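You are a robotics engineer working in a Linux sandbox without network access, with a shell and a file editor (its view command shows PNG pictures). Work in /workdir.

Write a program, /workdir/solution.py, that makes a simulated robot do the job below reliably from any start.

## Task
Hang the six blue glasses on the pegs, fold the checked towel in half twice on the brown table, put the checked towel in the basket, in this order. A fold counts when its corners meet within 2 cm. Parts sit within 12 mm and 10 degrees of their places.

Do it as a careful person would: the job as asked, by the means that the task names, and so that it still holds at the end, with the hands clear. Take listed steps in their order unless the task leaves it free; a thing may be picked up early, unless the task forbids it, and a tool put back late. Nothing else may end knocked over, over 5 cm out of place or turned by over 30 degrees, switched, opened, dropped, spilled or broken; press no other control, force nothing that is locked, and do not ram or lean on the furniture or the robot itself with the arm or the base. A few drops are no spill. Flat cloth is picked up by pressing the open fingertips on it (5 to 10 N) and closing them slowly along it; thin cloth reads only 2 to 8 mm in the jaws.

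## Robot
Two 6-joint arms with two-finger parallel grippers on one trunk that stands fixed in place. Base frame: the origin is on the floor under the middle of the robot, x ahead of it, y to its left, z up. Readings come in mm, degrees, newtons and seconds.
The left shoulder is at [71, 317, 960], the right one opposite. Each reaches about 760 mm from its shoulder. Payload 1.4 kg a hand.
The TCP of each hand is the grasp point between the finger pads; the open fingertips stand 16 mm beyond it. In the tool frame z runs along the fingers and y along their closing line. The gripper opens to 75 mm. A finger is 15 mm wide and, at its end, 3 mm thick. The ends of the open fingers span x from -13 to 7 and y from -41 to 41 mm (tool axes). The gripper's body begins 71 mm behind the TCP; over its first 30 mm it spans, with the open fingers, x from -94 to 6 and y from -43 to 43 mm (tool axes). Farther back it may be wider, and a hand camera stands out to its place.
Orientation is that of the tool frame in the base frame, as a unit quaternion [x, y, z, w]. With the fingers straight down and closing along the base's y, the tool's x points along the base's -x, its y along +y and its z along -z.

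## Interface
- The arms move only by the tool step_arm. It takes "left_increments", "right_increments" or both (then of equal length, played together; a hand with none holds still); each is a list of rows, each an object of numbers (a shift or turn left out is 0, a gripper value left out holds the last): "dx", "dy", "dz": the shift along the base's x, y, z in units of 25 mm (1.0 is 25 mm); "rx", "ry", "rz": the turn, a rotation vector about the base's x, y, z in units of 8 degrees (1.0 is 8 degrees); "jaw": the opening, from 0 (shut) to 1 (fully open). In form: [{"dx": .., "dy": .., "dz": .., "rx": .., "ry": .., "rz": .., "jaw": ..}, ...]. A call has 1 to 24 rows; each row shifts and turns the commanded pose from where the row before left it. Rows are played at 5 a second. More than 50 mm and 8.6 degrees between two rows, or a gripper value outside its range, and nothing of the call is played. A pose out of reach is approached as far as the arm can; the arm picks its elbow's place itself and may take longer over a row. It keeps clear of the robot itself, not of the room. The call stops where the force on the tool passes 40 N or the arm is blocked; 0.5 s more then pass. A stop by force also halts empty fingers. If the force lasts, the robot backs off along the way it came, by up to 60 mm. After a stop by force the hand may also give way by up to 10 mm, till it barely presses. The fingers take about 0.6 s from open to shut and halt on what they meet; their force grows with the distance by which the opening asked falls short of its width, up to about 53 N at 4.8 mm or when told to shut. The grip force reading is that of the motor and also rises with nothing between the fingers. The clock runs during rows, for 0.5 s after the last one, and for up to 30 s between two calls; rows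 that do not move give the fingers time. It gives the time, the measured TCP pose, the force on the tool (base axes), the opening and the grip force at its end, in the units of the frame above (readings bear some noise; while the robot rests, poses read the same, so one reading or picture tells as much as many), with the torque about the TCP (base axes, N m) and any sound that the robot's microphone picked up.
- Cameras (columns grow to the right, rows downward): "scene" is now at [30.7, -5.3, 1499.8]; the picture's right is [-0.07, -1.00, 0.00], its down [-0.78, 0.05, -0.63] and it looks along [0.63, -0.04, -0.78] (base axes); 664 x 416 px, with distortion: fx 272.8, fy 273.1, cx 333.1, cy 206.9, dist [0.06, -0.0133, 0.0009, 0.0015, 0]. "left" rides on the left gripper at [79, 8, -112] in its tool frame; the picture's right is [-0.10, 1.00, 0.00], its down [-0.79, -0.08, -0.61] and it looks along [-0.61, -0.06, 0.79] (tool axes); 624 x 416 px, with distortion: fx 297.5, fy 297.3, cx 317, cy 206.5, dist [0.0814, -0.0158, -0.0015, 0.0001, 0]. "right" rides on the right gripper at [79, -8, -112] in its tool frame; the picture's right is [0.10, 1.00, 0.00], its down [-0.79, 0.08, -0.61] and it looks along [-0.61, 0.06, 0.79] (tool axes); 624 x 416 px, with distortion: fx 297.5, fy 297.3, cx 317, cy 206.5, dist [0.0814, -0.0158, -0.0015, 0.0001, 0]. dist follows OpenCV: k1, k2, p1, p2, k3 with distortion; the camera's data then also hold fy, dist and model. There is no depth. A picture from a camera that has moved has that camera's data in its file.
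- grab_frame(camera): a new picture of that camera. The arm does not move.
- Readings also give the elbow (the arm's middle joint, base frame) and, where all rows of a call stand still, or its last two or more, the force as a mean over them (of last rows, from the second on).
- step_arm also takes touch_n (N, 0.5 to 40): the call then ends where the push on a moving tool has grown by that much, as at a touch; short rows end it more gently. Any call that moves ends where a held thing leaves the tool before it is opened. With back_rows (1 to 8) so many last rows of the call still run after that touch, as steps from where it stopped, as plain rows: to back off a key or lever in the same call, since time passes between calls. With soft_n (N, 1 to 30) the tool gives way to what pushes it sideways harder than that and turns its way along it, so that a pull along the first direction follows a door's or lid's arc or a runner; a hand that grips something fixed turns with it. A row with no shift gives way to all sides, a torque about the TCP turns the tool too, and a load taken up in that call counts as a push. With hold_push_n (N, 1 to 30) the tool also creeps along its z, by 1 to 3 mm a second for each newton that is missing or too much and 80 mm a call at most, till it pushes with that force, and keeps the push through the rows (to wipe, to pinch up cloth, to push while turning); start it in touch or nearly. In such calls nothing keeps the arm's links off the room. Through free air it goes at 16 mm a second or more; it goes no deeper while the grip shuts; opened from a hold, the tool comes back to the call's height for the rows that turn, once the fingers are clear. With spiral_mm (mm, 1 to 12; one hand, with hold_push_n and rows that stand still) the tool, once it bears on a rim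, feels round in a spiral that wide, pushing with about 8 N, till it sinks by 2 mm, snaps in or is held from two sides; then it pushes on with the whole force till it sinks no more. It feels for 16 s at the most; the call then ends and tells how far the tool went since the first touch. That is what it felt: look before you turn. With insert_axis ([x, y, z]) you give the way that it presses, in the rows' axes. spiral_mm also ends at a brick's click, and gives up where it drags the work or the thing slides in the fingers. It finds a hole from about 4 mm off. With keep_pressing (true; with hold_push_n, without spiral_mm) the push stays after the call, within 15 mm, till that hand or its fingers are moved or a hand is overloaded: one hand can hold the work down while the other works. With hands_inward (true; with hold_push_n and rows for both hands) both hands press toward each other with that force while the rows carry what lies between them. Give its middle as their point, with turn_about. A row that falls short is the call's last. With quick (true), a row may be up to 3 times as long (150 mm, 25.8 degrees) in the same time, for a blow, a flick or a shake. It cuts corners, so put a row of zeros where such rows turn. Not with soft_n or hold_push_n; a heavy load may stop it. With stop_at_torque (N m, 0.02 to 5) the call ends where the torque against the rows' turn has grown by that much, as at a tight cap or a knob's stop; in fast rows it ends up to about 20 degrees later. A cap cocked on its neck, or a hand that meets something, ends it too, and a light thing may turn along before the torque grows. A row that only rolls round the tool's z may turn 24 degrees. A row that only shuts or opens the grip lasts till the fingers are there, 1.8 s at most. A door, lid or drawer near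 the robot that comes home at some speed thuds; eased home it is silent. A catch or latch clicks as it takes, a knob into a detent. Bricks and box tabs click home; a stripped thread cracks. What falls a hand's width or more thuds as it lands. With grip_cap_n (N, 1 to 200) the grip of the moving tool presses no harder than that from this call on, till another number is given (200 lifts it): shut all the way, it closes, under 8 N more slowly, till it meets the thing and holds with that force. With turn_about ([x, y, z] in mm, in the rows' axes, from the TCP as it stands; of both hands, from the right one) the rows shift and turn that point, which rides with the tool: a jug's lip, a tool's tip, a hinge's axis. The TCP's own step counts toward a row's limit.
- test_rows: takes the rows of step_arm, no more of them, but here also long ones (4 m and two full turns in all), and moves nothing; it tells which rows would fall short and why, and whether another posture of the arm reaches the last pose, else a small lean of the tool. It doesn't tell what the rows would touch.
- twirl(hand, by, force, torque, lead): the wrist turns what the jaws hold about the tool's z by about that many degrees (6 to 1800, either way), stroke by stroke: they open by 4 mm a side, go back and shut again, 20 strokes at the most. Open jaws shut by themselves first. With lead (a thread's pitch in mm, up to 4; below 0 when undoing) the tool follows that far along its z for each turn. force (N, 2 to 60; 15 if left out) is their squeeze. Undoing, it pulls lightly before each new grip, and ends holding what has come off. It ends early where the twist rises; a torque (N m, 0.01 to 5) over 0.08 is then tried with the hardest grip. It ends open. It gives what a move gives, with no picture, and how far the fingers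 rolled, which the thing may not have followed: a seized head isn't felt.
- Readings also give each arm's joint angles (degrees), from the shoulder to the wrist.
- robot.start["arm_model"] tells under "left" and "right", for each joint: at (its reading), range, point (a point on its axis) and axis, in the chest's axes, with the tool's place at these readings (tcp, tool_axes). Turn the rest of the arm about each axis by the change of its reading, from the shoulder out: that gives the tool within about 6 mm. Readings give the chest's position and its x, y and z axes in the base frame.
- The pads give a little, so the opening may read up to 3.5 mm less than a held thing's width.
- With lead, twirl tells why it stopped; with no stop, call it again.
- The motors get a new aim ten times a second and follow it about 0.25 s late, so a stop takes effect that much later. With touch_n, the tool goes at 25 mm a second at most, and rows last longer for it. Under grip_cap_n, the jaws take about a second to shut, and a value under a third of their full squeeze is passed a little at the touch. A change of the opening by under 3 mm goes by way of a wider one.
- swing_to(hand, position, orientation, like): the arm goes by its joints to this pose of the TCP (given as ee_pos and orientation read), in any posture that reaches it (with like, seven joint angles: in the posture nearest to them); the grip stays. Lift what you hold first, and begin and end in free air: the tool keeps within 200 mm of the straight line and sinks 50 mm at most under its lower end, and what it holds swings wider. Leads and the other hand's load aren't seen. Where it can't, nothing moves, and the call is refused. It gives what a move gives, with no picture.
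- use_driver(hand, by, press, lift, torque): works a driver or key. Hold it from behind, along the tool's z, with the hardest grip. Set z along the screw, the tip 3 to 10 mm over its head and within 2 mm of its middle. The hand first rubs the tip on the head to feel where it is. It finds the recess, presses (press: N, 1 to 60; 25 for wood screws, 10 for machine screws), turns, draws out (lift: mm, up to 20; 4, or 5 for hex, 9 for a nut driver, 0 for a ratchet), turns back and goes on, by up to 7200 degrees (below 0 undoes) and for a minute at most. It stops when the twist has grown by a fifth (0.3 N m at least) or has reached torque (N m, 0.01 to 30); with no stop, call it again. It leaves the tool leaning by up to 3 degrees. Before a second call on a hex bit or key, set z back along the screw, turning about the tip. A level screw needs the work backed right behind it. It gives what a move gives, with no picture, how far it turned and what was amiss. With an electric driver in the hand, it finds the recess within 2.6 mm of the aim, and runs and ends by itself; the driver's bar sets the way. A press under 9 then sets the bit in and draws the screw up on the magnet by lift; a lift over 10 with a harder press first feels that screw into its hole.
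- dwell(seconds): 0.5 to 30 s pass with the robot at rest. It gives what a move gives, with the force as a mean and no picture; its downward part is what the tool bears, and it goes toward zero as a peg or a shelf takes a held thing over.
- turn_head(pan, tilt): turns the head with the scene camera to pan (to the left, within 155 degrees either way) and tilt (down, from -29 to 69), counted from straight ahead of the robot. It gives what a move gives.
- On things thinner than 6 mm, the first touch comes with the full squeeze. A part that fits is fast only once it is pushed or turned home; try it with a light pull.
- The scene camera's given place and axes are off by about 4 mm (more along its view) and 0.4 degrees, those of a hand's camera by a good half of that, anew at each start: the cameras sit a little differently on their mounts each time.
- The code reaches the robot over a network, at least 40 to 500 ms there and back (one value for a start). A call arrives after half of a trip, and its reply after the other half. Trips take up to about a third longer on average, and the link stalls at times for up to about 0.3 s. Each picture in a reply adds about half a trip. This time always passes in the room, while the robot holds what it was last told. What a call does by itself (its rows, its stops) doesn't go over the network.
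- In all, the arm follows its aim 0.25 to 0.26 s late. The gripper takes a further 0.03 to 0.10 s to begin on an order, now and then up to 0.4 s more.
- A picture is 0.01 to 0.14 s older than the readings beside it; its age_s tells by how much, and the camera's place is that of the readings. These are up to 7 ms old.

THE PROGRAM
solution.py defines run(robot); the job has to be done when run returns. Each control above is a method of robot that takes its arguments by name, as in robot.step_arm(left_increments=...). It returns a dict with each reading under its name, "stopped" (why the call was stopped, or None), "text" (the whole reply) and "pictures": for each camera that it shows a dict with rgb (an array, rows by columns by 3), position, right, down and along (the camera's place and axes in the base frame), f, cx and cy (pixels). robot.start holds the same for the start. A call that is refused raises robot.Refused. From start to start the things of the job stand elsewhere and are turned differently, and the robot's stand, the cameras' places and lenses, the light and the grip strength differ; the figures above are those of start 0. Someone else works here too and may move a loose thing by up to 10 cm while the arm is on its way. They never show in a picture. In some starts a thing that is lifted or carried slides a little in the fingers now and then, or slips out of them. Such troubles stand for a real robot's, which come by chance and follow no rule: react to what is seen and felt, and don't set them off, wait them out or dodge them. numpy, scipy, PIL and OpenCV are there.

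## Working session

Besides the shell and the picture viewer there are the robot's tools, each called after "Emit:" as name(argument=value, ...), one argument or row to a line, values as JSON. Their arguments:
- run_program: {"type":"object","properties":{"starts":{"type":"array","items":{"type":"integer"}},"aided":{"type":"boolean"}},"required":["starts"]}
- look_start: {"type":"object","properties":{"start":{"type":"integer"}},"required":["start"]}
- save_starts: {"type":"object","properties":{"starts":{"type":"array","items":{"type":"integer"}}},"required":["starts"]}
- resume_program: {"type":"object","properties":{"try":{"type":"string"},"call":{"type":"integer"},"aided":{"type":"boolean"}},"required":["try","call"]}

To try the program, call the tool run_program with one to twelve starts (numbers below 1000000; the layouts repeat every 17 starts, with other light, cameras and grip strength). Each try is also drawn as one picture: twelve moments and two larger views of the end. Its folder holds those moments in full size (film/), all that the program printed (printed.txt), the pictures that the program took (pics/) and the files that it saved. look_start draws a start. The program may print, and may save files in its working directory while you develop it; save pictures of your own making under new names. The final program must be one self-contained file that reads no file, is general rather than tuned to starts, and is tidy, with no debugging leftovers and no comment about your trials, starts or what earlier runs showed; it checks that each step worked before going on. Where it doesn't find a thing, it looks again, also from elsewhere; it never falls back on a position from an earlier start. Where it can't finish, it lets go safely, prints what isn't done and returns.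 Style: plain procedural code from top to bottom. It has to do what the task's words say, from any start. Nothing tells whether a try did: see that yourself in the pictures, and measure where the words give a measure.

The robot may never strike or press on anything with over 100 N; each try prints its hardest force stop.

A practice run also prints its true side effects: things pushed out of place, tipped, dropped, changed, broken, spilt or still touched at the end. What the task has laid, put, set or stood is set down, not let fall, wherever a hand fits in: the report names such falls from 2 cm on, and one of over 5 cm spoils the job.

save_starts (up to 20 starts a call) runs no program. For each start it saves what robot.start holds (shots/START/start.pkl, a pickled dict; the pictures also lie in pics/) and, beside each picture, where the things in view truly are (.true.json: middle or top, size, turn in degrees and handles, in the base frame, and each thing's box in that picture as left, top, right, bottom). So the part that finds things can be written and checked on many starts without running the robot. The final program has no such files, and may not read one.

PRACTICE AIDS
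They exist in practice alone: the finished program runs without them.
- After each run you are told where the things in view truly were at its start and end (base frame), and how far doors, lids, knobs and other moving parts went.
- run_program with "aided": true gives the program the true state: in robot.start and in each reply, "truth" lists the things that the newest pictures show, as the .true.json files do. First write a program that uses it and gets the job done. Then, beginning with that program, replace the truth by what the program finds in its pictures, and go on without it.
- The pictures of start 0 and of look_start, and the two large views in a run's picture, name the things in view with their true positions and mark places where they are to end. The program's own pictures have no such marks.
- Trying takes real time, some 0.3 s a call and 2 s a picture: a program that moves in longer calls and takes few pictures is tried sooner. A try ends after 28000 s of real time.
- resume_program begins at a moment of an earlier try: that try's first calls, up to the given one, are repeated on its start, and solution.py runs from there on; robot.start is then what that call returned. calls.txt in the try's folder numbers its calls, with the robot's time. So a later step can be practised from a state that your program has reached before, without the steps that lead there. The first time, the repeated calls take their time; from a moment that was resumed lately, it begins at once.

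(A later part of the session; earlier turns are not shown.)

View /workdir/dev/m1.png

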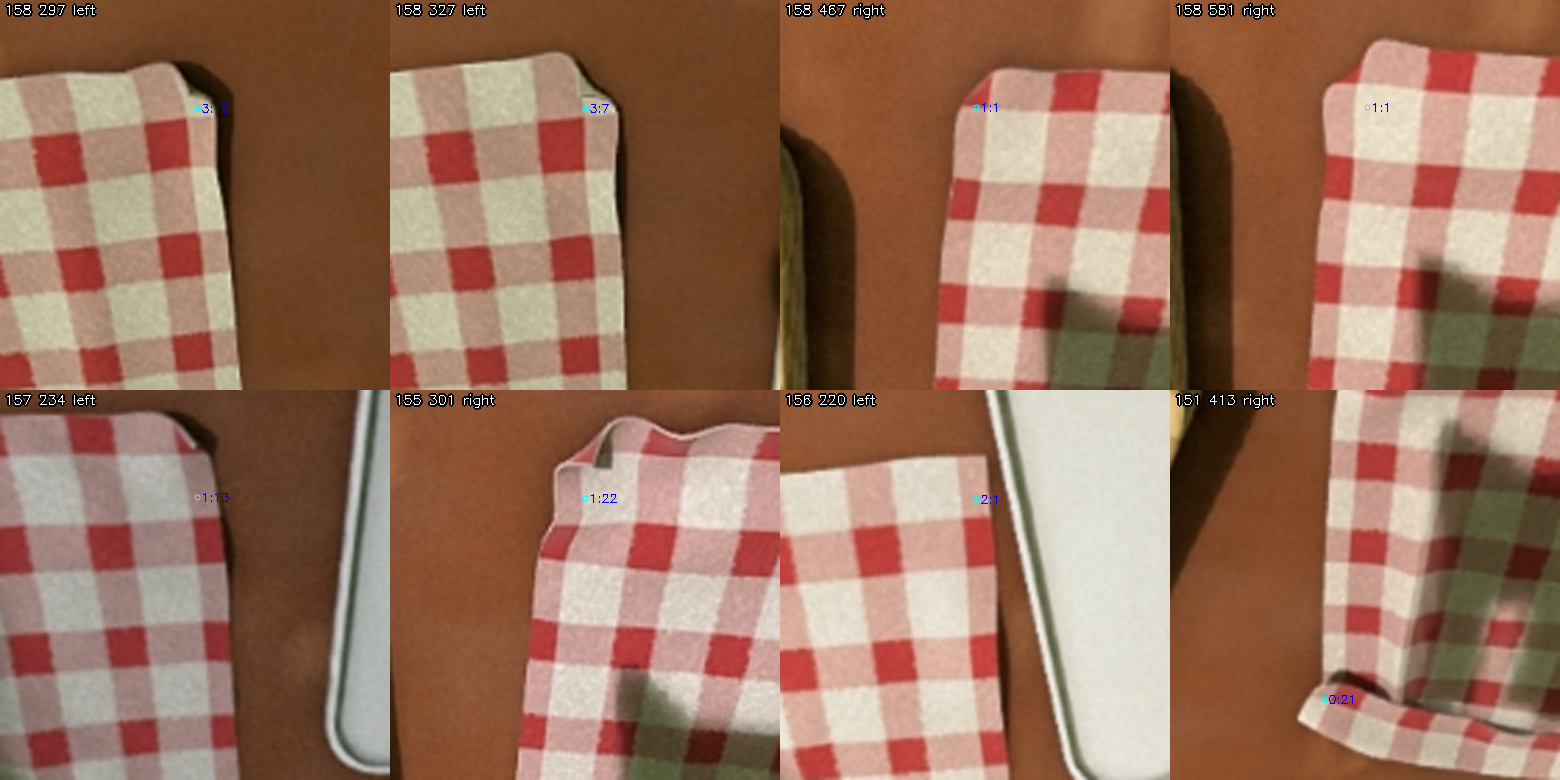

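```bash
cd /workdir/dev; wc -l parts/*; cat build.py; cat parts/p1*
```

```text
   355 parts/p1_arm.py
   308 parts/p2_cam.py
   322 parts/p3_glass.py
   225 parts/p4_towel_see.py
   529 parts/p5_towel_hold.py
   180 parts/p6_fold.py
    46 parts/p7_basket.py
    47 parts/p9_run.py
   125 parts/z_dbg.py
  2137 total
import sys,glob,re
def source(extra=None,final=False):
    files=sorted(glob.glob('/workdir/dev/parts/p*.py'))
    if extra: files=[f for f in files if 'p9' not in f]+[extra]
    s=''.join(open(f).read() for f in files)
    if final: return ''.join(l for l in s.splitlines(True) if '#DBG' not in l)
    if not re.search(r'^def run\(',s,re.M): s+='\ndef run(robot): pass\n'
    return s+open('/workdir/dev/parts/z_dbg.py').read()
if __name__=='__main__':
    a=sys.argv[1:] 
    s=source(final=True) if a==['final'] else source(a[0] if a else None)
    compile(s,'solution.py','exec'); open('/workdir/solution.py','w').write(s)
"""Hang six glasses on their pegs, spread and fold the towel twice, lay it in the basket.

Lengths are in mm and angles in degrees, in the robot's base frame.
A pose is a pair (place of the fingertips, rotation matrix of the tool).
"""
import itertools
from types import SimpleNamespace

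import cv2
import numpy as np
from scipy import ndimage as ndi
from scipy.optimize import minimize
from scipy.spatial.transform import Rotation

HANDS = ("left", "right")
OTHER = {"left": "right", "right": "left"}
SIDES = {"left": 1, "right": -1}
TABLE = 750.0
UP = np.array([0.0, 0.0, 1.0])
TIP = np.array([5.0, 0.0, 16.0])                            # fingertips in the tool frame
CAMERA = np.array([80.0, 0.0, -135.0])                      # a hand's camera, from the fingertips
TRUNK = (192.0, 892.0)                                      # x and z within which a camera meets the trunk
FULL_JAW = 75.0
POSTURE = np.array([0.0, 30.0, 88.0, 38.0, 90.0, 0.0])      # usual joint angles at work
ELBOW_BEND = 31.0                                           # a straighter arm reads false forces
FRICTION = np.array([0.22, 1.0, 1.0, 0.98, 0.76, 0.85])     # how far each joint trails its aim
DROOP = np.array([0.0, -0.1, 0.2, 0.15, 0.1, 0.05])         # where it rests without friction
STIFFNESS = np.array([80.0, 80.0, 80.0, 10.0, 10.0, 10.0])  # N m per radian

bot = SimpleNamespace()


class Trouble(Exception):
    """A step cannot be finished."""


class Miss(Exception):
    """One attempt at a step went wrong; another may work."""


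# ---------------------------------------------------------------- geometry

def unit(v):
    return np.asarray(v, float) / (np.linalg.norm(v) + 1e-12)


def dist(a, b):
    return float(np.linalg.norm(np.asarray(a, float) - b))


def at(xy, z):
    return np.array([xy[0], xy[1], z], float)


def heading(v):
    return float(np.degrees(np.arctan2(v[1], v[0])))


def toward(angle):
    return np.array([np.cos(np.radians(angle)), np.sin(np.radians(angle))])


def wrap(angle, period=360.0):
    return (angle + period / 2) % period - period / 2


def turn(vector):
    """Rotation matrix of a rotation vector given in degrees."""
    return cv2.Rodrigues(np.radians(np.asarray(vector, float)))[0]


def turn_between(a, b):
    """Rotation vector, in degrees, that takes the axes a to the axes b."""
    return np.degrees(Rotation.from_matrix(b @ a.T).as_rotvec())


def tool(azimuth, tilt, roll=0.0):
    """Fingers that lean from straight down by tilt, toward azimuth."""
    return turn([0, 0, azimuth]) @ turn([0, 180 - tilt, 0]) @ turn([0, 0, roll])


# ---------------------------------------------------------------- kinematics

def read_arm_model(start, hand):
    model = start["arm_model"][hand]
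    chest, axes = np.array(start["chest position"]), np.array(start["chest axes"]).T
    used = [i for i, (low, high) in enumerate(model["range"]) if high > low]
    tool_axes = Rotation.from_matrix(axes @ np.array(model["tool_axes"]).T).as_matrix()
    return SimpleNamespace(
        used=used, zero=np.array(model["at"])[used], range=np.array(model["range"])[used].T,
        points=np.array(model["point"])[used] @ axes.T + chest,
        axes=np.array([unit(axes @ model["axis"][i]) for i in used]),
        tip=axes @ model["tcp"] + chest + tool_axes @ TIP, tool=tool_axes,
        side=np.zeros(6),       # which way each joint last turned, from -1 to 1
        errors=np.zeros(24))    # offset, gain and play of the joints, error of the camera's mount


def chain(hand, q):
    """Pose at the joint angles q, and a point and the axis of each joint."""
    arm = bot.arm[hand]
    R, shift, points, axes = np.eye(3), np.zeros(3), [], []
    for point, axis, angle in zip(arm.points, arm.axes, q - arm.zero):
        points.append(R @ point + shift)
        axes.append(R @ axis)
        step = turn(axis * angle)
        shift, R = shift + R @ (point - step @ point), R @ step
    return R @ arm.tip + shift, R @ arm.tool, np.array(points), np.array(axes)


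def forward(hand, q):
    """Pose at the joint angles q, and the joints' Jacobian (per radian)."""
    tip, R, points, axes = chain(hand, q)
    return tip, R, np.c_[np.cross(axes, tip - points), axes].T


def arm_balls(hand, q):
    """Centres and radii of balls that cover an arm, its gripper's body and its camera."""
    tip, R, points, _ = chain(hand, q)
    spine = [*points[1:5], tip - 135 * R[:, 2]]
    balls = [(a + (b - a) * s, 52) for a, b in zip(spine, spine[1:]) for s in np.linspace(0, 1, 6)]
    balls += [(tip + R @ offset, radius) for offset, radius in (
        ((-40, 25, -105), 42), ((-40, -25, -105), 42), ((-5, 0, -50), 28),
        ((40, 0, -150), 22), (CAMERA, 26))]
    return np.array([np.r_[centre, radius] for centre, radius in balls])


def true_joints(q, side, errors):
    """The angles at which the joints truly stand when they read q."""
    return q + errors[:6] + errors[6:12] * (q - POSTURE) / 50 - errors[12:18] * side


def read_joints(angles, side, errors):
    """What the joints read when they truly stand at these angles."""
    return POSTURE + (angles - true_joints(POSTURE, side, errors)) / (1 + errors[6:12] / 50)


def bearing(hand, p):
    return heading(np.asarray(p)[:2] - bot.arm[hand].points[0, :2])


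def inverse(hand, pose, q=None, margin=3.0):
    """True joint angles for a pose, and by how much they fall short of it."""
    arm = bot.arm[hand]
    if q is None:
        q = np.r_[bearing(hand, pose[0]) * arm.axes[0, 2], POSTURE[1:]]
    low, high = true_joints(arm.range + [[margin], [-margin]], 0, arm.errors)
    low[2] = ELBOW_BEND + 1.5 * margin
    weight = np.array([1, 1, 1, 150, 150, 150.0])
    for _ in range(40):
        p, R, J = forward(hand, q)
        miss = weight * np.r_[pose[0] - p, np.radians(turn_between(R, pose[1]))]
        if np.linalg.norm(miss) < 0.1:
            break
        J = J * weight[:, None]
        step = np.degrees(np.linalg.solve(J.T @ J + 50 * np.eye(6), J.T @ miss))
        stuck = ((q <= low) & (step < 0)) | ((q >= high) & (step > 0))
        if stuck.any():
            J[:, stuck] = 0
            step = np.degrees(np.linalg.solve(J.T @ J + 50 * np.eye(6), J.T @ miss))
        if np.abs(step).max() < 0.005:
            break
        q = np.clip(q + step * min(1.0, 20 / np.abs(step).max()), low, high)
    return q, float(np.linalg.norm(miss))


def reaches(hand, pose, margin=6.0):
    camera = pose[0] + pose[1] @ CAMERA
    if dist(camera[:2], bot.arm[hand].points[0, :2]) < 104 or (camera[0] < TRUNK[0] and camera[2] < TRUNK[1]):
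        return False
    return inverse(hand, pose, margin=margin)[1] < 1


def leaned(hand, p, R):
    """The pose at p with the axes R, leaned outward or inward no more than the arm needs."""
    across = np.cross(at(toward(bearing(hand, p)), 0), UP)
    poses = [(np.asarray(p, float), turn(across * lean) @ R) for lean in
             [*range(0, 80, 5), -8, -16, -24, -32]]
    return next((pose for pose in poses if reaches(hand, pose)), poses[9])


def arms_gap(goals):
    """The gap between the two arms at these joint angles; an arm without any stays where it is."""
    a, b = (arm_balls(hand, goals.get(hand, bot.arm[hand].goal)) for hand in HANDS)
    return (np.linalg.norm(a[:, None, :3] - b[:, :3], axis=2) - a[:, 3:] - b[:, 3]).min()


def clearance(poses):
    return arms_gap({hand: inverse(hand, pose)[0] for hand, pose in poses.items()})


def joints(hand):
    return np.array(bot.now[hand + "_joint angles"], float)[bot.arm[hand].used]


def angles(hand):
    return true_joints(joints(hand), bot.arm[hand].side, bot.arm[hand].errors)


def where(hand):
    """The true pose of a hand."""
    return forward(hand, angles(hand))[:2]


def width(hand):
    return bot.now[hand + "_width"]


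# ---------------------------------------------------------------- motion

def connect(robot):
    bot.robot, bot.now = robot, robot.start
    bot.arm = {hand: read_arm_model(robot.start, hand) for hand in HANDS}
    bot.head_error = np.zeros(6)
    bot.balance = {}
    for hand in HANDS:
        restart_aim(hand, joints(hand), False)


def restart_aim(hand, sent, unsure):
    """Take the place where a hand stands as its aim; sent is what its motors were last told."""
    arm = bot.arm[hand]
    arm.sent, arm.unsure, arm.goal = sent, unsure, angles(hand)
    arm.aim, arm.push = where(hand), np.zeros(3)


def send(targets, jaws=None, **options):
    """Play joint targets, one a row, as the shifts and turns that step_arm takes."""
    count = max(len(qs) for qs in targets.values())
    for first in range(0, count, 24):
        rows = {}
        for hand, qs in targets.items():
            arm = bot.arm[hand]
            poses = [forward(hand, q)[:2] for q in [arm.sent] + qs[first:first + 24]]
            arm.sent = qs[first:first + 24][-1]
            rows[hand + "_increments"] = []
            for i, ((p0, R0), (p1, R1)) in enumerate(zip(poses, poses[1:])):
                change = np.r_[(p1 - R1 @ TIP - p0 + R0 @ TIP) / 25, turn_between(R0, R1) / 8]
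                row = dict(zip(("dx", "dy", "dz", "rx", "ry", "rz"), change.tolist()))
                if jaws and hand in jaws:
                    row["jaw"] = float(np.broadcast_to(jaws[hand], count)[first + i]) / FULL_JAW
                rows[hand + "_increments"].append(row)
        bot.now = bot.robot.step_arm(**rows, **options)
        dbg_call(targets)  #DBG
        if bot.now["stopped"] or "out of reach" in bot.now["text"]:
            for hand in targets:
                restart_aim(hand, joints(hand), True)
            raise Miss(bot.now["stopped"] or "an arm fell short of its pose")


def spring(hand, q, force):
    """How far the aim of the soft joints must lie beyond q to press with this force."""
    return np.degrees(forward(hand, q)[2][:3].T @ force / 1000 / STIFFNESS)


def fit_rows(targets, jaws):
    """Put rows between those that shift or turn more than a row may."""
    count = len(next(iter(targets.values())))
    parts = np.ones(count, int)
    for hand, qs in targets.items():
        poses = [forward(hand, q)[:2] for q in [bot.arm[hand].sent] + qs]
        for i, ((p0, R0), (p1, R1)) in enumerate(zip(poses, poses[1:])):
            size = max(dist(p0, p1) / 45, np.linalg.norm(turn_between(R0, R1)) / 8.2)
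            parts[i] = max(parts[i], int(size) + 1)
    for hand, qs in targets.items():
        before = [bot.arm[hand].sent] + qs
        targets[hand] = [a + (b - a) * (k + 1) / n
                         for a, b, n in zip(before, qs, parts) for k in range(n)]
    return targets, {hand: np.repeat(np.broadcast_to(jaw, count), parts)
                     for hand, jaw in (jaws or {}).items()}


def follow(paths, jaws=None, push=None, **options):
    """Lead the hands along lists of poses, with the joints' friction made up for."""
    goals = {hand: list(itertools.accumulate(path, lambda q, pose: inverse(hand, pose, q)[0], initial=bot.arm[hand].goal))
             for hand, path in paths.items()}
    gaps = [arms_gap(dict(zip(goals, row))) for row in zip(*goals.values())]
    dbg_follow(paths, goals, gaps)  #DBG
    if min(gaps) < min(4, gaps[0] - 3):
        raise Miss("the arms would touch each other")
    targets = {}
    for hand, path in paths.items():
        arm = bot.arm[hand]
        force = np.zeros(3) if push is None else np.asarray(push[hand], float)
        targets[hand] = []
        for row, q in enumerate(goals[hand][1:], 1):
            arm.side = np.clip(arm.side + (q - arm.goal) / 0.3, -1, 1)
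            share = min(1.0, row / min(3, len(path)))
            sent = (read_joints(q, arm.side, arm.errors) + FRICTION * arm.side - DROOP
                    + spring(hand, q, arm.push + (force - arm.push) * share))
            targets[hand].append(np.clip(sent, arm.range[0] + 2.5, arm.range[1] - 2.5))
            arm.goal = q
        arm.aim, arm.push = path[-1], force
    send(*fit_rows(targets, jaws), **options)


def blend(a, b, share):
    return a[0] + (b[0] - a[0]) * share, turn(turn_between(a[1], b[1]) * share) @ a[1]


def travel(routes, step=35.0, jaws=None, rest=0, **options):
    """Move the hands together in straight legs through poses; step is the mm a row."""
    paths = {hand: [] for hand in routes}
    for leg in range(len(next(iter(routes.values())))):
        ends = {hand: (paths[hand][-1] if leg else bot.arm[hand].aim, route[leg])
                for hand, route in routes.items()}
        count = int(max(max(dist(a[0], b[0]) / step,
                            np.linalg.norm(turn_between(a[1], b[1])) / 6.5)
                        for a, b in ends.values())) + 1
        for hand, (a, b) in ends.items():
            paths[hand] += [blend(a, b, (i + 1) / count) for i in range(count)]
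    follow({hand: path + path[-1:] * rest for hand, path in paths.items()}, jaws, **options)


def go(hand, *route, jaw=None, **options):
    travel({hand: route}, jaws=None if jaw is None else {hand: jaw}, **options)


def raised(pose, by):
    return pose[0] + UP * by, pose[1]


def settle(hands, within=2.5, tries=2):
    """Nudge the joints that keep the hands off their aim."""
    for _ in range(tries):
        targets = {}
        for hand in hands:
            arm = bot.arm[hand]
            p, R, J = forward(hand, angles(hand))
            if dist(p, arm.aim[0]) < within and np.linalg.norm(turn_between(R, arm.aim[1])) < within:
                continue
            miss, held = arm.goal - angles(hand), arm.sent + DROOP - joints(hand)
            onward = miss * arm.side > 0.5 * np.abs(miss)
            effect = np.radians(np.abs(miss)) * np.maximum(np.linalg.norm(J[:3], axis=0), 80)
            off = effect > np.where(onward, 0.8, 1.4)
            arm.side = np.where(off, np.sign(miss), arm.side)
            lead = np.where(onward, held, 0.8 * FRICTION * arm.side)
            sent = read_joints(arm.goal, arm.side, arm.errors) + lead - DROOP
            targets[hand] = [np.where(off, sent, arm.sent)] * 3
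        if not targets:
            return
        send(*fit_rows(targets, None))


def set_jaws(jaws, rows=3):
    """Move the fingers evenly to these openings while the arms keep their aim and push."""
    steps = {hand: np.r_[np.clip(np.linspace(width(hand), jaw, rows + 1)[1:], 0, FULL_JAW), jaw]
             for hand, jaw in jaws.items()}
    # Rows that stand quite still would each wait for the fingers, so the wrist rolls a little.
    rolls = [np.r_[0, 0, 0, 0, 0, 0.3 * ((rows - row) % 2 if row < rows else 0)] for row in range(1, rows + 2)]
    send({hand: [bot.arm[hand].sent + roll for roll in rolls] for hand in jaws}, steps)


def lag(hand):
    """How far a hand stands from its aim."""
    return where(hand)[0] - bot.arm[hand].aim[0]
```

```bash
cd /workdir/dev; cat parts/p2* parts/p4*
```

```text
# ---------------------------------------------------------------- cameras

TABLE_HUE = np.array([0.41, -0.43])     # log(red / green), log(blue / green) of the lit table


def look(camera):
    """A new picture, with the joint readings it was taken at."""
    view = dict(bot.robot.grab_frame(camera=camera)["pictures"][camera], name=camera)
    view["read"] = (np.array(view["position"], float),
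                    Rotation.from_matrix([view["right"], view["down"], view["along"]]).as_matrix())
    view["joints"] = {hand: joints(hand) for hand in HANDS}
    view["sides"] = {hand: bot.arm[hand].side for hand in HANDS}
    view["widths"] = {hand: width(hand) for hand in HANDS}
    add_colours(view)
    return correct(view)


def add_colours(view):
    """Log colour ratios u and v, balanced so that the table has its known hue."""
    rgb = cv2.GaussianBlur(view["rgb"].astype(np.float32), (0, 0), 0.8)
    log = np.log(rgb + 8)
    hue = np.dstack([log[..., 0] - log[..., 1], log[..., 2] - log[..., 1]])
    bright = rgb[::3, ::3, 0] > 60
    samples, earlier = hue[::3, ::3][bright], bot.balance.setdefault(view["name"], [])
    mode, radii = TABLE_HUE, (0.25, 0.15, 0.08, 0.06)
    if len(earlier) > 4:
        mode, radii = np.median(earlier, axis=0)[:2], (0.06, 0.06)
    for radius in radii:
        near = np.linalg.norm(samples - mode, axis=1) < radius
        if near.sum() > 100:
            mode = np.median(samples[near], axis=0)
    level = np.median(rgb[::3, ::3, 0][bright][near]) if near.sum() > 100 else 140.0
    if near.sum() > 2500 or not earlier:
        earlier.append([*mode, level])
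    else:
        *mode, level = np.median(earlier, axis=0)
    hue += (TABLE_HUE - mode).astype(np.float32)
    view.update(u=hue[..., 0], v=hue[..., 1], light=rgb / level)


def corrected(view, errors):
    """Place and axes of a camera, given the errors of its arm and of its mount."""
    place, axes = view["read"]
    place, axes = place + errors[-6:-3] @ axes, turn(errors[-3:]) @ axes
    if view["name"] in HANDS:
        hand = view["name"]
        q, side = view["joints"][hand], view["sides"][hand]
        (p0, R0, _), (p1, R1, _) = forward(hand, q), forward(hand, true_joints(q, side, errors))
        place, axes = p1 + R1 @ R0.T @ (place - p0), axes @ R0 @ R1.T
    return place, axes


def correct(view):
    arm = bot.arm.get(view["name"])
    view["place"], view["axes"] = corrected(view, arm.errors if arm else bot.head_error)
    return view


def project(view, points):
    """Pixels of points; those far outside the view get a pixel outside the picture."""
    X = (np.asarray(points, float) - view["place"]) @ view["axes"].T
    depth = np.maximum(X[..., 2], 1e-6)
    x, y = X[..., 0] / depth, X[..., 1] / depth
    outside = np.hypot(x, y) > 1.8
    x, y = np.where(outside, -1.8, x), np.where(outside, -1.8, y)
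    k1, k2, p1, p2, k3 = view["dist"]
    r2 = np.minimum(x * x + y * y, 3.3)
    gain = 1 + r2 * (k1 + r2 * (k2 + r2 * k3))
    return np.stack([view["f"] * (x * gain + 2 * p1 * x * y + p2 * (r2 + 2 * x * x)) + view["cx"],
                     view["fy"] * (y * gain + 2 * p2 * x * y + p1 * (r2 + 2 * y * y)) + view["cy"]], -1)


def sight_lines(view, pixels):
    """Directions of pixels in the camera's own axes, scaled to a depth of 1."""
    if not len(pixels):
        return np.zeros((0, 3))
    K = np.array([[view["f"], 0, view["cx"]], [0, view["fy"], view["cy"]], [0, 0, 1.0]])
    flat = cv2.undistortPoints(np.asarray(pixels, float).reshape(-1, 1, 2), K,
                               np.array(view["dist"], float))[:, 0]
    return np.c_[flat, np.ones(len(flat))]


def on_level(place, axes, lines, z):
    rays = lines @ axes
    return place + rays * ((z - place[2]) / np.minimum(rays[:, 2], -1e-3))[:, None]


def robot_mask(view):
    """The pixels that the robot itself may cover."""
    mask = np.zeros(view["u"].shape, np.uint8)
    for hand in HANDS:
        q = true_joints(view["joints"][hand], view["sides"][hand], bot.arm[hand].errors)
        tip, R, _ = forward(hand, q)
        half = view["widths"][hand] / 2
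        parts = [[(x, side * (half + y), z) for xs, ys, z in (((-14, 4), (-2, 5), 2), ((-30, 8), (-2, 36), -78))
                  for x in xs for y in ys] for side in (-1, 1)]
        parts.append(list(itertools.product((-60, 8), (-62, 62), (-95, -72))))
        for part in parts:
            pixels = project(view, tip + np.array(part) @ R.T)
            if pixels.min() > -150:
                cv2.fillConvexPoly(mask, cv2.convexHull(pixels.astype(np.int32)), 1)
        for ball in arm_balls(hand, q) if hand != view["name"] else []:
            reach, pixel = dist(ball[:3], view["place"]), project(view, ball[:3])
            depth = (ball[:3] - view["place"]) @ view["axes"][2]
            if depth > 0.5 * reach:
                cv2.circle(mask, pixel.astype(int).tolist(), int(view["f"] * ball[3] * reach / depth ** 2), 1, -1)
    return mask > 0


def plan_grid(centre, half, cell):
    """Points of a square map seen from above; its rows run along x and its columns along y."""
    steps = np.arange(-half, half + cell / 2, cell)
    return np.dstack(np.meshgrid(centre[0] + steps, centre[1] + steps, indexing="ij"))


def from_above(view, layer, grid, z=TABLE, outside=0.0):
    """A layer of a picture, resampled on a map at the height z."""
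    pixels = project(view, np.dstack([grid, np.full(grid.shape[:2], z)])).astype(np.float32)
    return cv2.remap(layer.astype(np.float32), pixels[..., 0], pixels[..., 1], cv2.INTER_LINEAR,
                     borderValue=outside)


def disc(radius):
    return cv2.getStructuringElement(cv2.MORPH_ELLIPSE, (2 * int(radius) + 1,) * 2)


def grown(mask, cells):
    return cv2.dilate(mask.astype(np.uint8), disc(cells)) > 0


def shrunk(mask, cells):
    return cv2.erode(mask.astype(np.uint8), disc(cells)) > 0


def biggest(mask, weight=None):
    labels, count = ndi.label(mask)
    sizes = ndi.sum(mask if weight is None else weight, labels, np.arange(1, count + 1))
    return labels == 1 + np.argmax(sizes) if count else mask


def map_point(grid, cell_index):
    return grid[0, 0] + np.asarray(cell_index, float) * (grid[1, 1] - grid[0, 0])


# ---------------------------------------------------------------- calibration

def table_spots(view):
    """Sight lines to the light spots of the table cloth."""
    grid = plan_grid((600, 50), 640, 2.0)
    plain = np.hypot(view["u"] - 0.39, 0.7 * (view["v"] + 0.44)) < 0.11
    plain = ndi.binary_erosion(ndi.binary_closing(plain, iterations=2), iterations=3)
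    known = (from_above(view, plain, grid) > 0.99).astype(np.float32)
    shade = from_above(view, np.log(view["light"][..., :2].sum(2) + 0.05), grid) * known
    fine, coarse = (cv2.GaussianBlur(shade, (0, 0), s) / (cv2.GaussianBlur(known, (0, 0), s) + 1e-3)
                    for s in (2.2, 8))
    spots = (fine - coarse) * known
    peaks = (spots == ndi.maximum_filter(spots, 13)) & (spots > 0.035)
    peaks &= ndi.distance_transform_edt(known) > 5
    found = []
    for i, j in np.argwhere(peaks[6:-6, 6:-6]):
        patch = np.maximum(spots[i:i + 13, j:j + 13] - 0.5 * spots[i + 6, j + 6], 0)
        point = at(map_point(grid, np.array(ndi.center_of_mass(patch)) + (i, j)), TABLE)
        if unit(view["place"] - point)[2] > 0.3:
            found.append(point)
    return sight_lines(view, project(view, found) if found else [])


def pair_spots(place, axes, lines, marks, within):
    """Pairs (spot of a hand's picture, spot of the scene picture) that lie in the same direction."""
    rays, wanted = lines @ axes, marks - place
    cosine = (rays / np.linalg.norm(rays, axis=1)[:, None]) @ (
        wanted / np.linalg.norm(wanted, axis=1)[:, None]).T
    angle = np.degrees(np.arccos(np.minimum(cosine.max(1), 1)))
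    return np.flatnonzero(angle < within), cosine.argmax(1)[angle < within], angle


def first_offsets(hand, views, marks):
    """Joint offsets that give the twist of the tool at which most spots agree."""
    frames = [forward(hand, view["joints"][hand]) for view in views]

    def agreement(twist):
        total = 0.0
        for view, (tip, R, _) in zip(views, frames):
            spin = turn(R @ twist)
            angle = pair_spots(tip + spin @ (view["read"][0] - tip), view["read"][1] @ spin.T,
                               view["spots"], marks, 0)[2]
            total += np.exp(-(angle / 1.8) ** 2).sum()
        return total - 0.01 * np.dot(twist, twist)

    twist = max(itertools.product(np.arange(-7.5, 8, 1.5), repeat=3), key=agreement)
    J = np.vstack([J / [[8], [8], [8], [0.02], [0.02], [0.02]] for _, _, J in frames])
    wanted = np.concatenate([np.r_[0, 0, 0, R @ twist / 0.02] for _, R, _ in frames])
    return np.linalg.lstsq(J, wanted, rcond=None)[0]


def slopes(function, x, step=0.02):
    """Value of a function and its Jacobian."""
    value = function(x)
    return value, np.array([(function(x + dx) - value) / step for dx in step * np.eye(len(x))]).T


def calibrate(scene, views, tolerance):
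    """Find the errors of both arms and of the cameras from spots that two cameras both see."""
    for view in [scene] + views:
        if "spots" not in view:
            view["spots"] = table_spots(view)
    views = [view for view in views if len(view["spots"]) > 1]
    marks = on_level(*scene["read"], scene["spots"], TABLE)
    spread = np.r_[1, 3, 3, 3, 2, 2, [0.8] * 6, 0.15, 0.1, 0.1, 0.3, 0.3, 0.3, [1.5] * 3, [0.2] * 3]
    usual = np.r_[np.zeros(12), 0.1, 0, 0, 0.2, 0.3, 0.1, np.zeros(6)]
    spread, usual = np.r_[spread, spread, 3, 3, 5, [0.35] * 3], np.r_[usual, usual, np.zeros(6)]
    x = usual.copy()
    for k, hand in enumerate(HANDS):
        own = [view for view in views if view["name"] == hand]
        if len(own) < 3 or len(marks) < 6:
            return False
        x[24 * k:24 * k + 6] = first_offsets(hand, own, marks)

    for within in (3.5, 3.0, 2.5, 2.0, 2.0, 1.6, 1.6):
        normal, pull = np.diag(spread ** -2.0), (usual - x) / spread ** 2
        left_over = {hand: [] for hand in HANDS}
        marks = on_level(*corrected(scene, x[48:]), scene["spots"], TABLE)
        for view in views:
            hand = view["name"]
            used = np.r_[24 * HANDS.index(hand) + np.arange(24), 48:54]
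            own, other, _ = pair_spots(*corrected(view, x[used[:24]]), view["spots"], marks, within)

            def misses(errors):
                place, axes = corrected(view, errors[:24])
                X = (on_level(*corrected(scene, errors[24:]), scene["spots"][other], TABLE) - place) @ axes.T
                q = view["joints"][hand]
                tip = forward(hand, true_joints(q, 0, errors))[0] - forward(hand, q)[0]
                return np.r_[(X - view["spots"][own] * X[:, 2:])[:, :2].ravel(), tip / 10]

            miss, J = slopes(misses, x[used])
            slack = J[:, :6] * 0.15
            weight = np.linalg.inv(np.diag(4 + miss ** 2) + slack @ slack.T)
            normal[np.ix_(used, used)] += J.T @ weight @ J
            pull[used] -= J.T @ weight @ miss
            left_over[hand] += list(np.abs(miss[:-3]))
        x += np.linalg.solve(normal, pull)
    dbg("calib", [(len(m) // 2, round(float(np.median(m)), 2)) for m in left_over.values()], sum(len(v["spots"]) for v in views), len(marks), "\n", x[:24], "\n", x[24:48], x[48:])  #DBG
    for k, hand in enumerate(HANDS):
        bot.arm[hand].errors = x[24 * k:24 * k + 24]
        bot.arm[hand].goal, bot.arm[hand].aim = angles(hand), where(hand)
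    bot.head_error = x[48:]
    return all(len(miss) >= 36 and np.median(miss) < tolerance for miss in left_over.values())


def ready_pose(hand):
    """Where a hand waits, clear of the table and of the scene camera's view."""
    return np.array([250.0, 430.0 * SIDES[hand], 1000.0]), tool(30 * SIDES[hand], 25)


def swing_home(hand):
    """Go to the waiting place by the joints, which also makes the motors' aim known again."""
    arm = bot.arm[hand]
    q = read_joints(inverse(hand, ready_pose(hand))[0], 0, arm.errors)
    tip, R, _ = forward(hand, q)
    like = np.zeros(7)
    like[arm.used] = q
    try:
        bot.now = bot.robot.swing_to(hand=hand, position=(tip - R @ TIP).tolist(), like=like.tolist(),
                                     orientation=Rotation.from_matrix(R).as_quat().tolist())
    except bot.robot.Refused:
        dbg("swing refused")  #DBG
        return
    restart_aim(hand, q, bool(bot.now["stopped"]))
    dbg("swing"); dbg_call([hand])  #DBG


def park(hands=HANDS):
    """Rise, and take the hands back to their waiting places."""
    routes = {}
    for hand in hands:
        p, R = bot.arm[hand].aim
        if dist(p, ready_pose(hand)[0]) > 8 or bot.arm[hand].unsure:
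            routes[hand] = [leaned(hand, at(p, max(p[2], 890)), R), ready_pose(hand)]
    try:
        if routes:
            travel(routes, step=44, rest=1)
    except Miss:
        for hand in routes:
            bot.arm[hand].unsure = True
    for hand in 2 * list(hands):
        if bot.arm[hand].unsure:
            swing_home(hand)


def survey():
    """Look at the table from many postures, and calibrate the arms and the cameras with it."""
    travel({hand: [ready_pose(hand)] for hand in HANDS}, step=44)
    bot.now = bot.robot.turn_head(pan=6, tilt=52)
    bot.first_scene, bot.views = look("scene"), []
    stops = [(400, 430, 950, 12, 0, 0), (450, 330, 910, 22, 12, 15), (390, 200, 950, 14, -12, -18),
             (470, 60, 920, 30, 10, 20), (380, -20, 905, 16, 25, -5), (420, 120, 905, 24, -10, 0),
             (500, 400, 930, 40, 0, -15), (400, 300, 905, 6, 14, 12)]
    for again in (0, 1):
        for x, y, z, tilt, yaw, roll in stops:
            places = {"left": np.array([x + 30 * again, y, z]),
                      "right": np.array([x + 30 * again, y - 370, z])}
            travel({hand: [(p, tool(bearing(hand, p) + yaw, tilt + 6 * again + 10 * (p[1] > 0 and hand == "right"), roll))]
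                    for hand, p in places.items()}, step=44, rest=2)
            bot.views += [look(hand) for hand in HANDS]
        if calibrate(bot.first_scene, bot.views, 2.2 + again):
            return
    raise Trouble("the cameras do not agree on where the table is")


# ---------------------------------------------------------------- seeing the towel and what stands round it

LONG, SHORT = 376.0, 275.0                                  # the open towel
CHECK = 35.5                                                # the period of its pattern
BASKET, TRAY = (140.0, 130.0, 50.0), (90.0, 130.0, 10.0)    # half length, half width, height


def rim(place, size, z):
    """Points round a box that stands at (x, y, turn), at the height z."""
    steps = np.linspace(-1, 1, 21)
    ring = [(a, b, 0) for a in steps for b in steps if max(abs(a), abs(b)) == 1]
    return at(place, z) + (np.array(ring) * size) @ turn([0, 0, place[2]]).T


def box(place, size):
    return np.vstack([rim(place, size, TABLE), rim(place, size, TABLE + size[2])])


def find_box(view, layer, size, around, half):
    """The place (x, y, turn) of the box that shows in a layer, and its share of agreement."""
    layer = (layer * ~robot_mask(view)).astype(np.float32)
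    grid = plan_grid(around, half, 5.0)
    cover = cv2.blur(from_above(view, layer, grid, TABLE + size[2] / 2), (int(size[1] / 2.8), int(size[0] / 2.8)))
    xy = grid[np.unravel_index(cover.argmax(), cover.shape)]
    fits = [fit(view, layer, lambda x: [box(x, size)], np.r_[xy, angle], (25, 25, 15)) for angle in (0, 30, -30)]
    return max(fits, key=lambda found: layer[paint(view, [box(found[0], size)]) > 0].sum())


def find_basket(view):
    u, v, light = view["u"], view["v"], view["light"][..., 1]
    straw = np.clip(np.minimum.reduce([0.28 - u, -0.24 - v, u - v - 0.34]) / 0.06, -1, 1)
    straw = np.where(light > 0.5, straw, np.minimum(straw, 0))
    straw[grown(shrunk(v > -0.15, 1), 2) & (straw < 0)] = -0.15
    place, share = find_box(view, straw, BASKET, (480, -300), 330)
    dbg("basket", place, share)  #DBG
    if share < 0.4:
        raise Miss("the basket is not to be seen")
    return place


def find_tray(view):
    u, v = view["u"], view["v"]
    white = np.clip(np.minimum(0.2 - u, 0.5 - (u - v)) / 0.08, -1, 1)
    white[grown((u > 0.2) & (u + v > 0.2), 4)] = -0.15
    white[paint(view, [solid(foot, GLASS) for foot in pegs(bot.stands[-1])]) > 0] = 0
    place, share = find_box(view, white, TRAY, bot.tray[:2], 190)
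    dbg("tray", place, share)  #DBG
    return place if share > 0.6 and place[0] > bot.edge + 30 else bot.tray


def find_edge(view):
    """The x of the table's near edge."""
    grid = plan_grid((500, 50), 450, 3.0)[:, 50:250]
    known = from_above(view, robot_mask(view), grid, outside=1.0) < 0.01
    lit = (np.hypot(view["u"] - 0.4, view["v"] + 0.44) < 0.12) & (view["light"][..., 0] > 0.72)
    share = ((from_above(view, lit, grid) > 0.5) & known).sum(1) / np.maximum(known.sum(1), 40)
    return grid[np.argmax(ndi.minimum_filter1d(share, 15, origin=-7) > 0.2), 0, 0]


def choose_site(view):
    """The roomiest place for the open towel: the middle of its near hem, its heading and the gaps beside it."""
    bot.tray, bot.basket = find_tray(view), find_basket(view)
    beside = np.vstack([rim(bot.tray, TRAY, 0), stand_solids(bot.stands[-1])[0]]), rim(bot.basket, BASKET, 0)
    sites, near = [], max(bot.edge + 36, 308)
    for y, yaw in itertools.product(range(-150, 250, 4), range(-8, 9, 2)):
        hem, axes = np.array([near + LONG / 2 * abs(toward(yaw)[1]), y]), np.c_[toward(yaw), toward(yaw + 90)]
        gaps = [(np.abs((points[:, :2] - hem) @ axes - (SHORT / 2, 0)) - (SHORT / 2, LONG / 2)).max(axis=1).min()
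                for points in beside]
        gap = min(gaps[0] - 12, gaps[1])
        sites.append((min(gap, 18) + min(gap, 50) / 5 - 1.2 * abs(yaw) - abs(y) / 20, hem, yaw, gaps))
    _, hem, yaw, gaps = max(sites, key=lambda site: site[0])
    bot.site = SimpleNamespace(hem=hem, yaw=yaw, out=toward(yaw), left=toward(yaw + 90), gaps=gaps)
    dbg("site", bot.edge, hem, yaw, np.array(gaps))  #DBG


def on_site(out, left=0.0):
    return bot.site.hem + bot.site.out * out + bot.site.left * left


def towel_map(view, centre, half, cell, thick=0, z=TABLE + 2):
    """A towel this thick, seen from above: its mask, its pattern and the cells where it cannot be told."""
    grid = plan_grid(centre, half, cell)

    def mapped(layer, level=z, outside=0.0):
        return from_above(view, layer, grid, level, outside)

    def closed(mask, radius):
        return shrunk(grown(mask, radius / cell), radius / cell)

    u, v, light = view["u"], view["v"], view["light"][..., 1]
    other = (v - u > 0.25) & (v > 0.05)
    yellow = u - v - np.interp(light, (0.8, 1.05), (0.58, 0.36))
    cloth = np.where(other, -0.3, np.clip(np.maximum.reduce([(v + 0.22) * 2, -yellow, u - 0.6]), -0.3, 0.3))
    stand = stand_solids(bot.stands[-1]) + [solid(foot, GLASS) for foot in pegs(bot.stands[-1])]
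    hidden, robot = grown(mapped(paint(view, stand)) > 0.5, 7 / cell) | (grid[..., 0] < bot.edge + 2), robot_mask(view)
    for level in {z, z + thick}:
        hidden |= mapped(robot, level, 1.0) > 0.01
    cloth = (mapped(cloth) > 0) & (mapped(cloth, z + thick) > 0) & ~hidden
    red = (mapped((u > 0.24) & ((v > -0.19) | (u > 0.55)) & (u + v > 0.1)) > 0.5) & ~hidden
    pale = (mapped((u < 0.12) & (yellow < -0.06) & ~other) > 0.5) & ~hidden
    red &= ~grown(shrunk(red, 24 / cell), 32 / cell) & grown(pale, 16 / cell)
    pink = (mapped((u > 0.1) & (u + v > 0.1)) > 0.5) & cloth
    cloth &= ~grown(mapped(paint(view, [box(bot.tray, TRAY)])) > 0.5, 10 / cell) | closed(pink, 16)
    cloth = closed(cloth & grown(red, 48 / cell), 3)
    cloth = grown(shrunk(ndi.binary_fill_holes(cloth), 2 / cell), 2 / cell)
    return SimpleNamespace(grid=grid, cell=cell, mask=biggest(cloth, red), unknown=hidden,
                           dye=mapped(u, z + thick / 2))


def outline(towel):
    """The towel's outline in steps of 1 mm, and where it is truly seen."""
    contours = cv2.findContours(towel.mask.astype(np.uint8), cv2.RETR_EXTERNAL, cv2.CHAIN_APPROX_NONE)[0]
    if not contours or len(contours[0]) * towel.cell < 80:
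        return np.zeros((0, 2)), np.zeros(0, bool)
    cells = contours[0][:, 0, ::-1]
    doubtful = grown(np.pad(towel.unknown[1:-1, 1:-1], 1, constant_values=True), 4 / towel.cell)
    line = ndi.gaussian_filter1d(map_point(towel.grid, cells), 1.5 / towel.cell, axis=0, mode="wrap")
    along = np.r_[0, np.cumsum(np.linalg.norm(np.diff(line, axis=0), axis=1))]
    steps = np.arange(along[-1])
    return (np.array([np.interp(steps, along, column) for column in line.T]).T,
            np.interp(steps, along, doubtful[tuple(cells.T)]) == 0)


def fit_line(points):
    """A point and the direction of the line through points, and how far they stray from it."""
    middle = points.mean(0)
    _, spread, axes = np.linalg.svd(points - middle, full_matrices=False)
    return middle, axes[0] * np.sign(axes[0] @ (points[-1] - points[0])), spread[1] / len(points) ** 0.5


def tips(towel, span=40):
    """The pointed places of the towel's outline."""
    line, seen = outline(towel)
    if len(line) < 3 * span:
        return []
    before, after = np.roll(line, span // 2, 0) - line, np.roll(line, -span // 2, 0) - line
    turning = np.sign(cv2.contourArea(line.astype(np.float32), True))
    opening = (turning * (np.arctan2(*before.T[::-1]) - np.arctan2(*after.T[::-1]))) % (2 * np.pi)
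    found = []
    for i in np.flatnonzero((opening == ndi.minimum_filter1d(opening, span, mode="wrap")) & (opening < 2.6)):
        if not seen.take(range(i - span * 3 // 4, i + span * 3 // 4), mode="wrap").all():
            continue
        (a, da, stray_a), (b, db, stray_b) = (
            fit_line(line.take(i + way * np.arange(7, span), 0, mode="wrap")) for way in (-1, 1))
        angle = np.degrees(np.arccos(np.clip(da @ db, -1, 1)))
        tip = SimpleNamespace(at=line[i], inward=unit(unit(a - line[i]) + unit(b - line[i])), angle=angle,
                              edges=(da, db), stray=max(stray_a, stray_b), blunt=20.0)
        if 25 < angle < 150:
            meeting = a + da * np.linalg.solve(np.c_[da, -db], b - a)[0]
            tip.blunt = dist(meeting, line[i])
            if tip.blunt < 8:
                tip.at = meeting
        found.append(tip)
    return found


def on_map(towel, layer, points):
    return ndi.map_coordinates(layer, np.moveaxis((points - towel.grid[0, 0]) / towel.cell, -1, 0), order=1, mode="nearest")


def frame_of(towel):
    """The least rectangle round the towel, and the share of the open towel's area that it covers."""
    cells = np.argwhere(towel.mask).astype(np.float32)
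    if len(cells) * towel.cell ** 2 < 3000:
        raise Miss("the towel is not to be seen")
    corners = map_point(towel.grid, cv2.boxPoints(cv2.minAreaRect(cells)))
    short, long = sorted((corners[1] - corners[0], corners[2] - corners[1]), key=np.linalg.norm)
    frame = SimpleNamespace(middle=corners.mean(0), long=np.linalg.norm(long), short=np.linalg.norm(short),
                            along=unit(long) * (1 if long[1] > 0 else -1), corners=corners,
                            area=len(cells) * towel.cell ** 2 / (LONG * SHORT))
    frame.across = np.array([frame.along[1], -frame.along[0]])
    frame.filled = frame.area * LONG * SHORT / (frame.long * frame.short)
    return frame


def on_end(end, out, inward):
    return end.corner + end.out * out + end.inward * inward


def stripes(towel, middle, across):
    """The red stripes round middle that cross about this direction: their normal, and a point on one."""
    away = towel.grid[::2, ::2] - middle
    weight = np.exp(-(away ** 2).sum(2) / (2 * 26 ** 2)) * shrunk(towel.mask, 7 / towel.cell)[::2, ::2]
    used = weight > 0.03
    if used.sum() < 200:
        raise Miss("the towel is not where it was")
    dye, weight = towel.dye[::2, ::2][used], weight[used]
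    normals = toward(heading(across) + np.arange(-16, 16.1, 0.5)).T
    waves = (dye - np.average(dye, weights=weight)) * weight @ np.exp(2j * np.pi * away[used] @ normals.T / CHECK)
    best = np.abs(waves).argmax()
    return normals[best], middle + normals[best] * np.angle(waves[best]) * CHECK / (2 * np.pi)


def edge_level(points, level, first, last):
    """The first coordinate of the edge that runs near this level, where the second is from first to last."""
    on_edge = points[(np.abs(points[:, 0] - level) < 32) & (points[:, 1] > first) & (points[:, 1] < last), 0]
    if len(on_edge) < 0.4 * (last - first):
        raise Miss("an edge of the towel is not to be seen")
    return np.median(on_edge)


def end_near(towel, guess):
    """An end of the towel: its near corner, the ways from there out along the end and inward along the near edge.

    Also its outline in these two directions, how far the stripes lie inside it and how much of the corner is missing."""
    normals, marks = zip(*[stripes(towel, on_end(guess, 52, 58), way) for way in (guess.out, guess.inward)])
    normals, (line, seen) = np.array(normals).T, outline(towel)
    ways, corner = np.linalg.inv(normals), guess.corner
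    for first, last in ((40, 110), (22, 70)):
        points = (line[seen] - corner) @ normals
        corner = corner + np.array([edge_level(points[:, ::way], 0, first, last) for way in (1, -1)]) @ ways
    return SimpleNamespace(corner=corner, out=unit(ways[0]), inward=unit(ways[1]), line=(line[seen] - corner) @ normals,
                           margins=np.diag((marks - corner) @ normals), ear=np.linalg.norm(line - corner, axis=1).min())


def ends_of(towel, hands=HANDS):
    """The left and the right end of a towel that lies square before the robot."""
    frame = frame_of(towel)
    along = max(frame.along, frame.across, -frame.across, key=lambda way: way[1])
    out = np.array([along[1], -along[0]])
    half = np.abs((frame.corners - frame.middle) @ np.c_[along, out]).max(axis=0)
    return {hand: end_near(towel, SimpleNamespace(corner=frame.middle + SIDES[hand] * along * half[0] - out * half[1],
                                                  inward=-SIDES[hand] * along, out=out)) for hand in hands}
```

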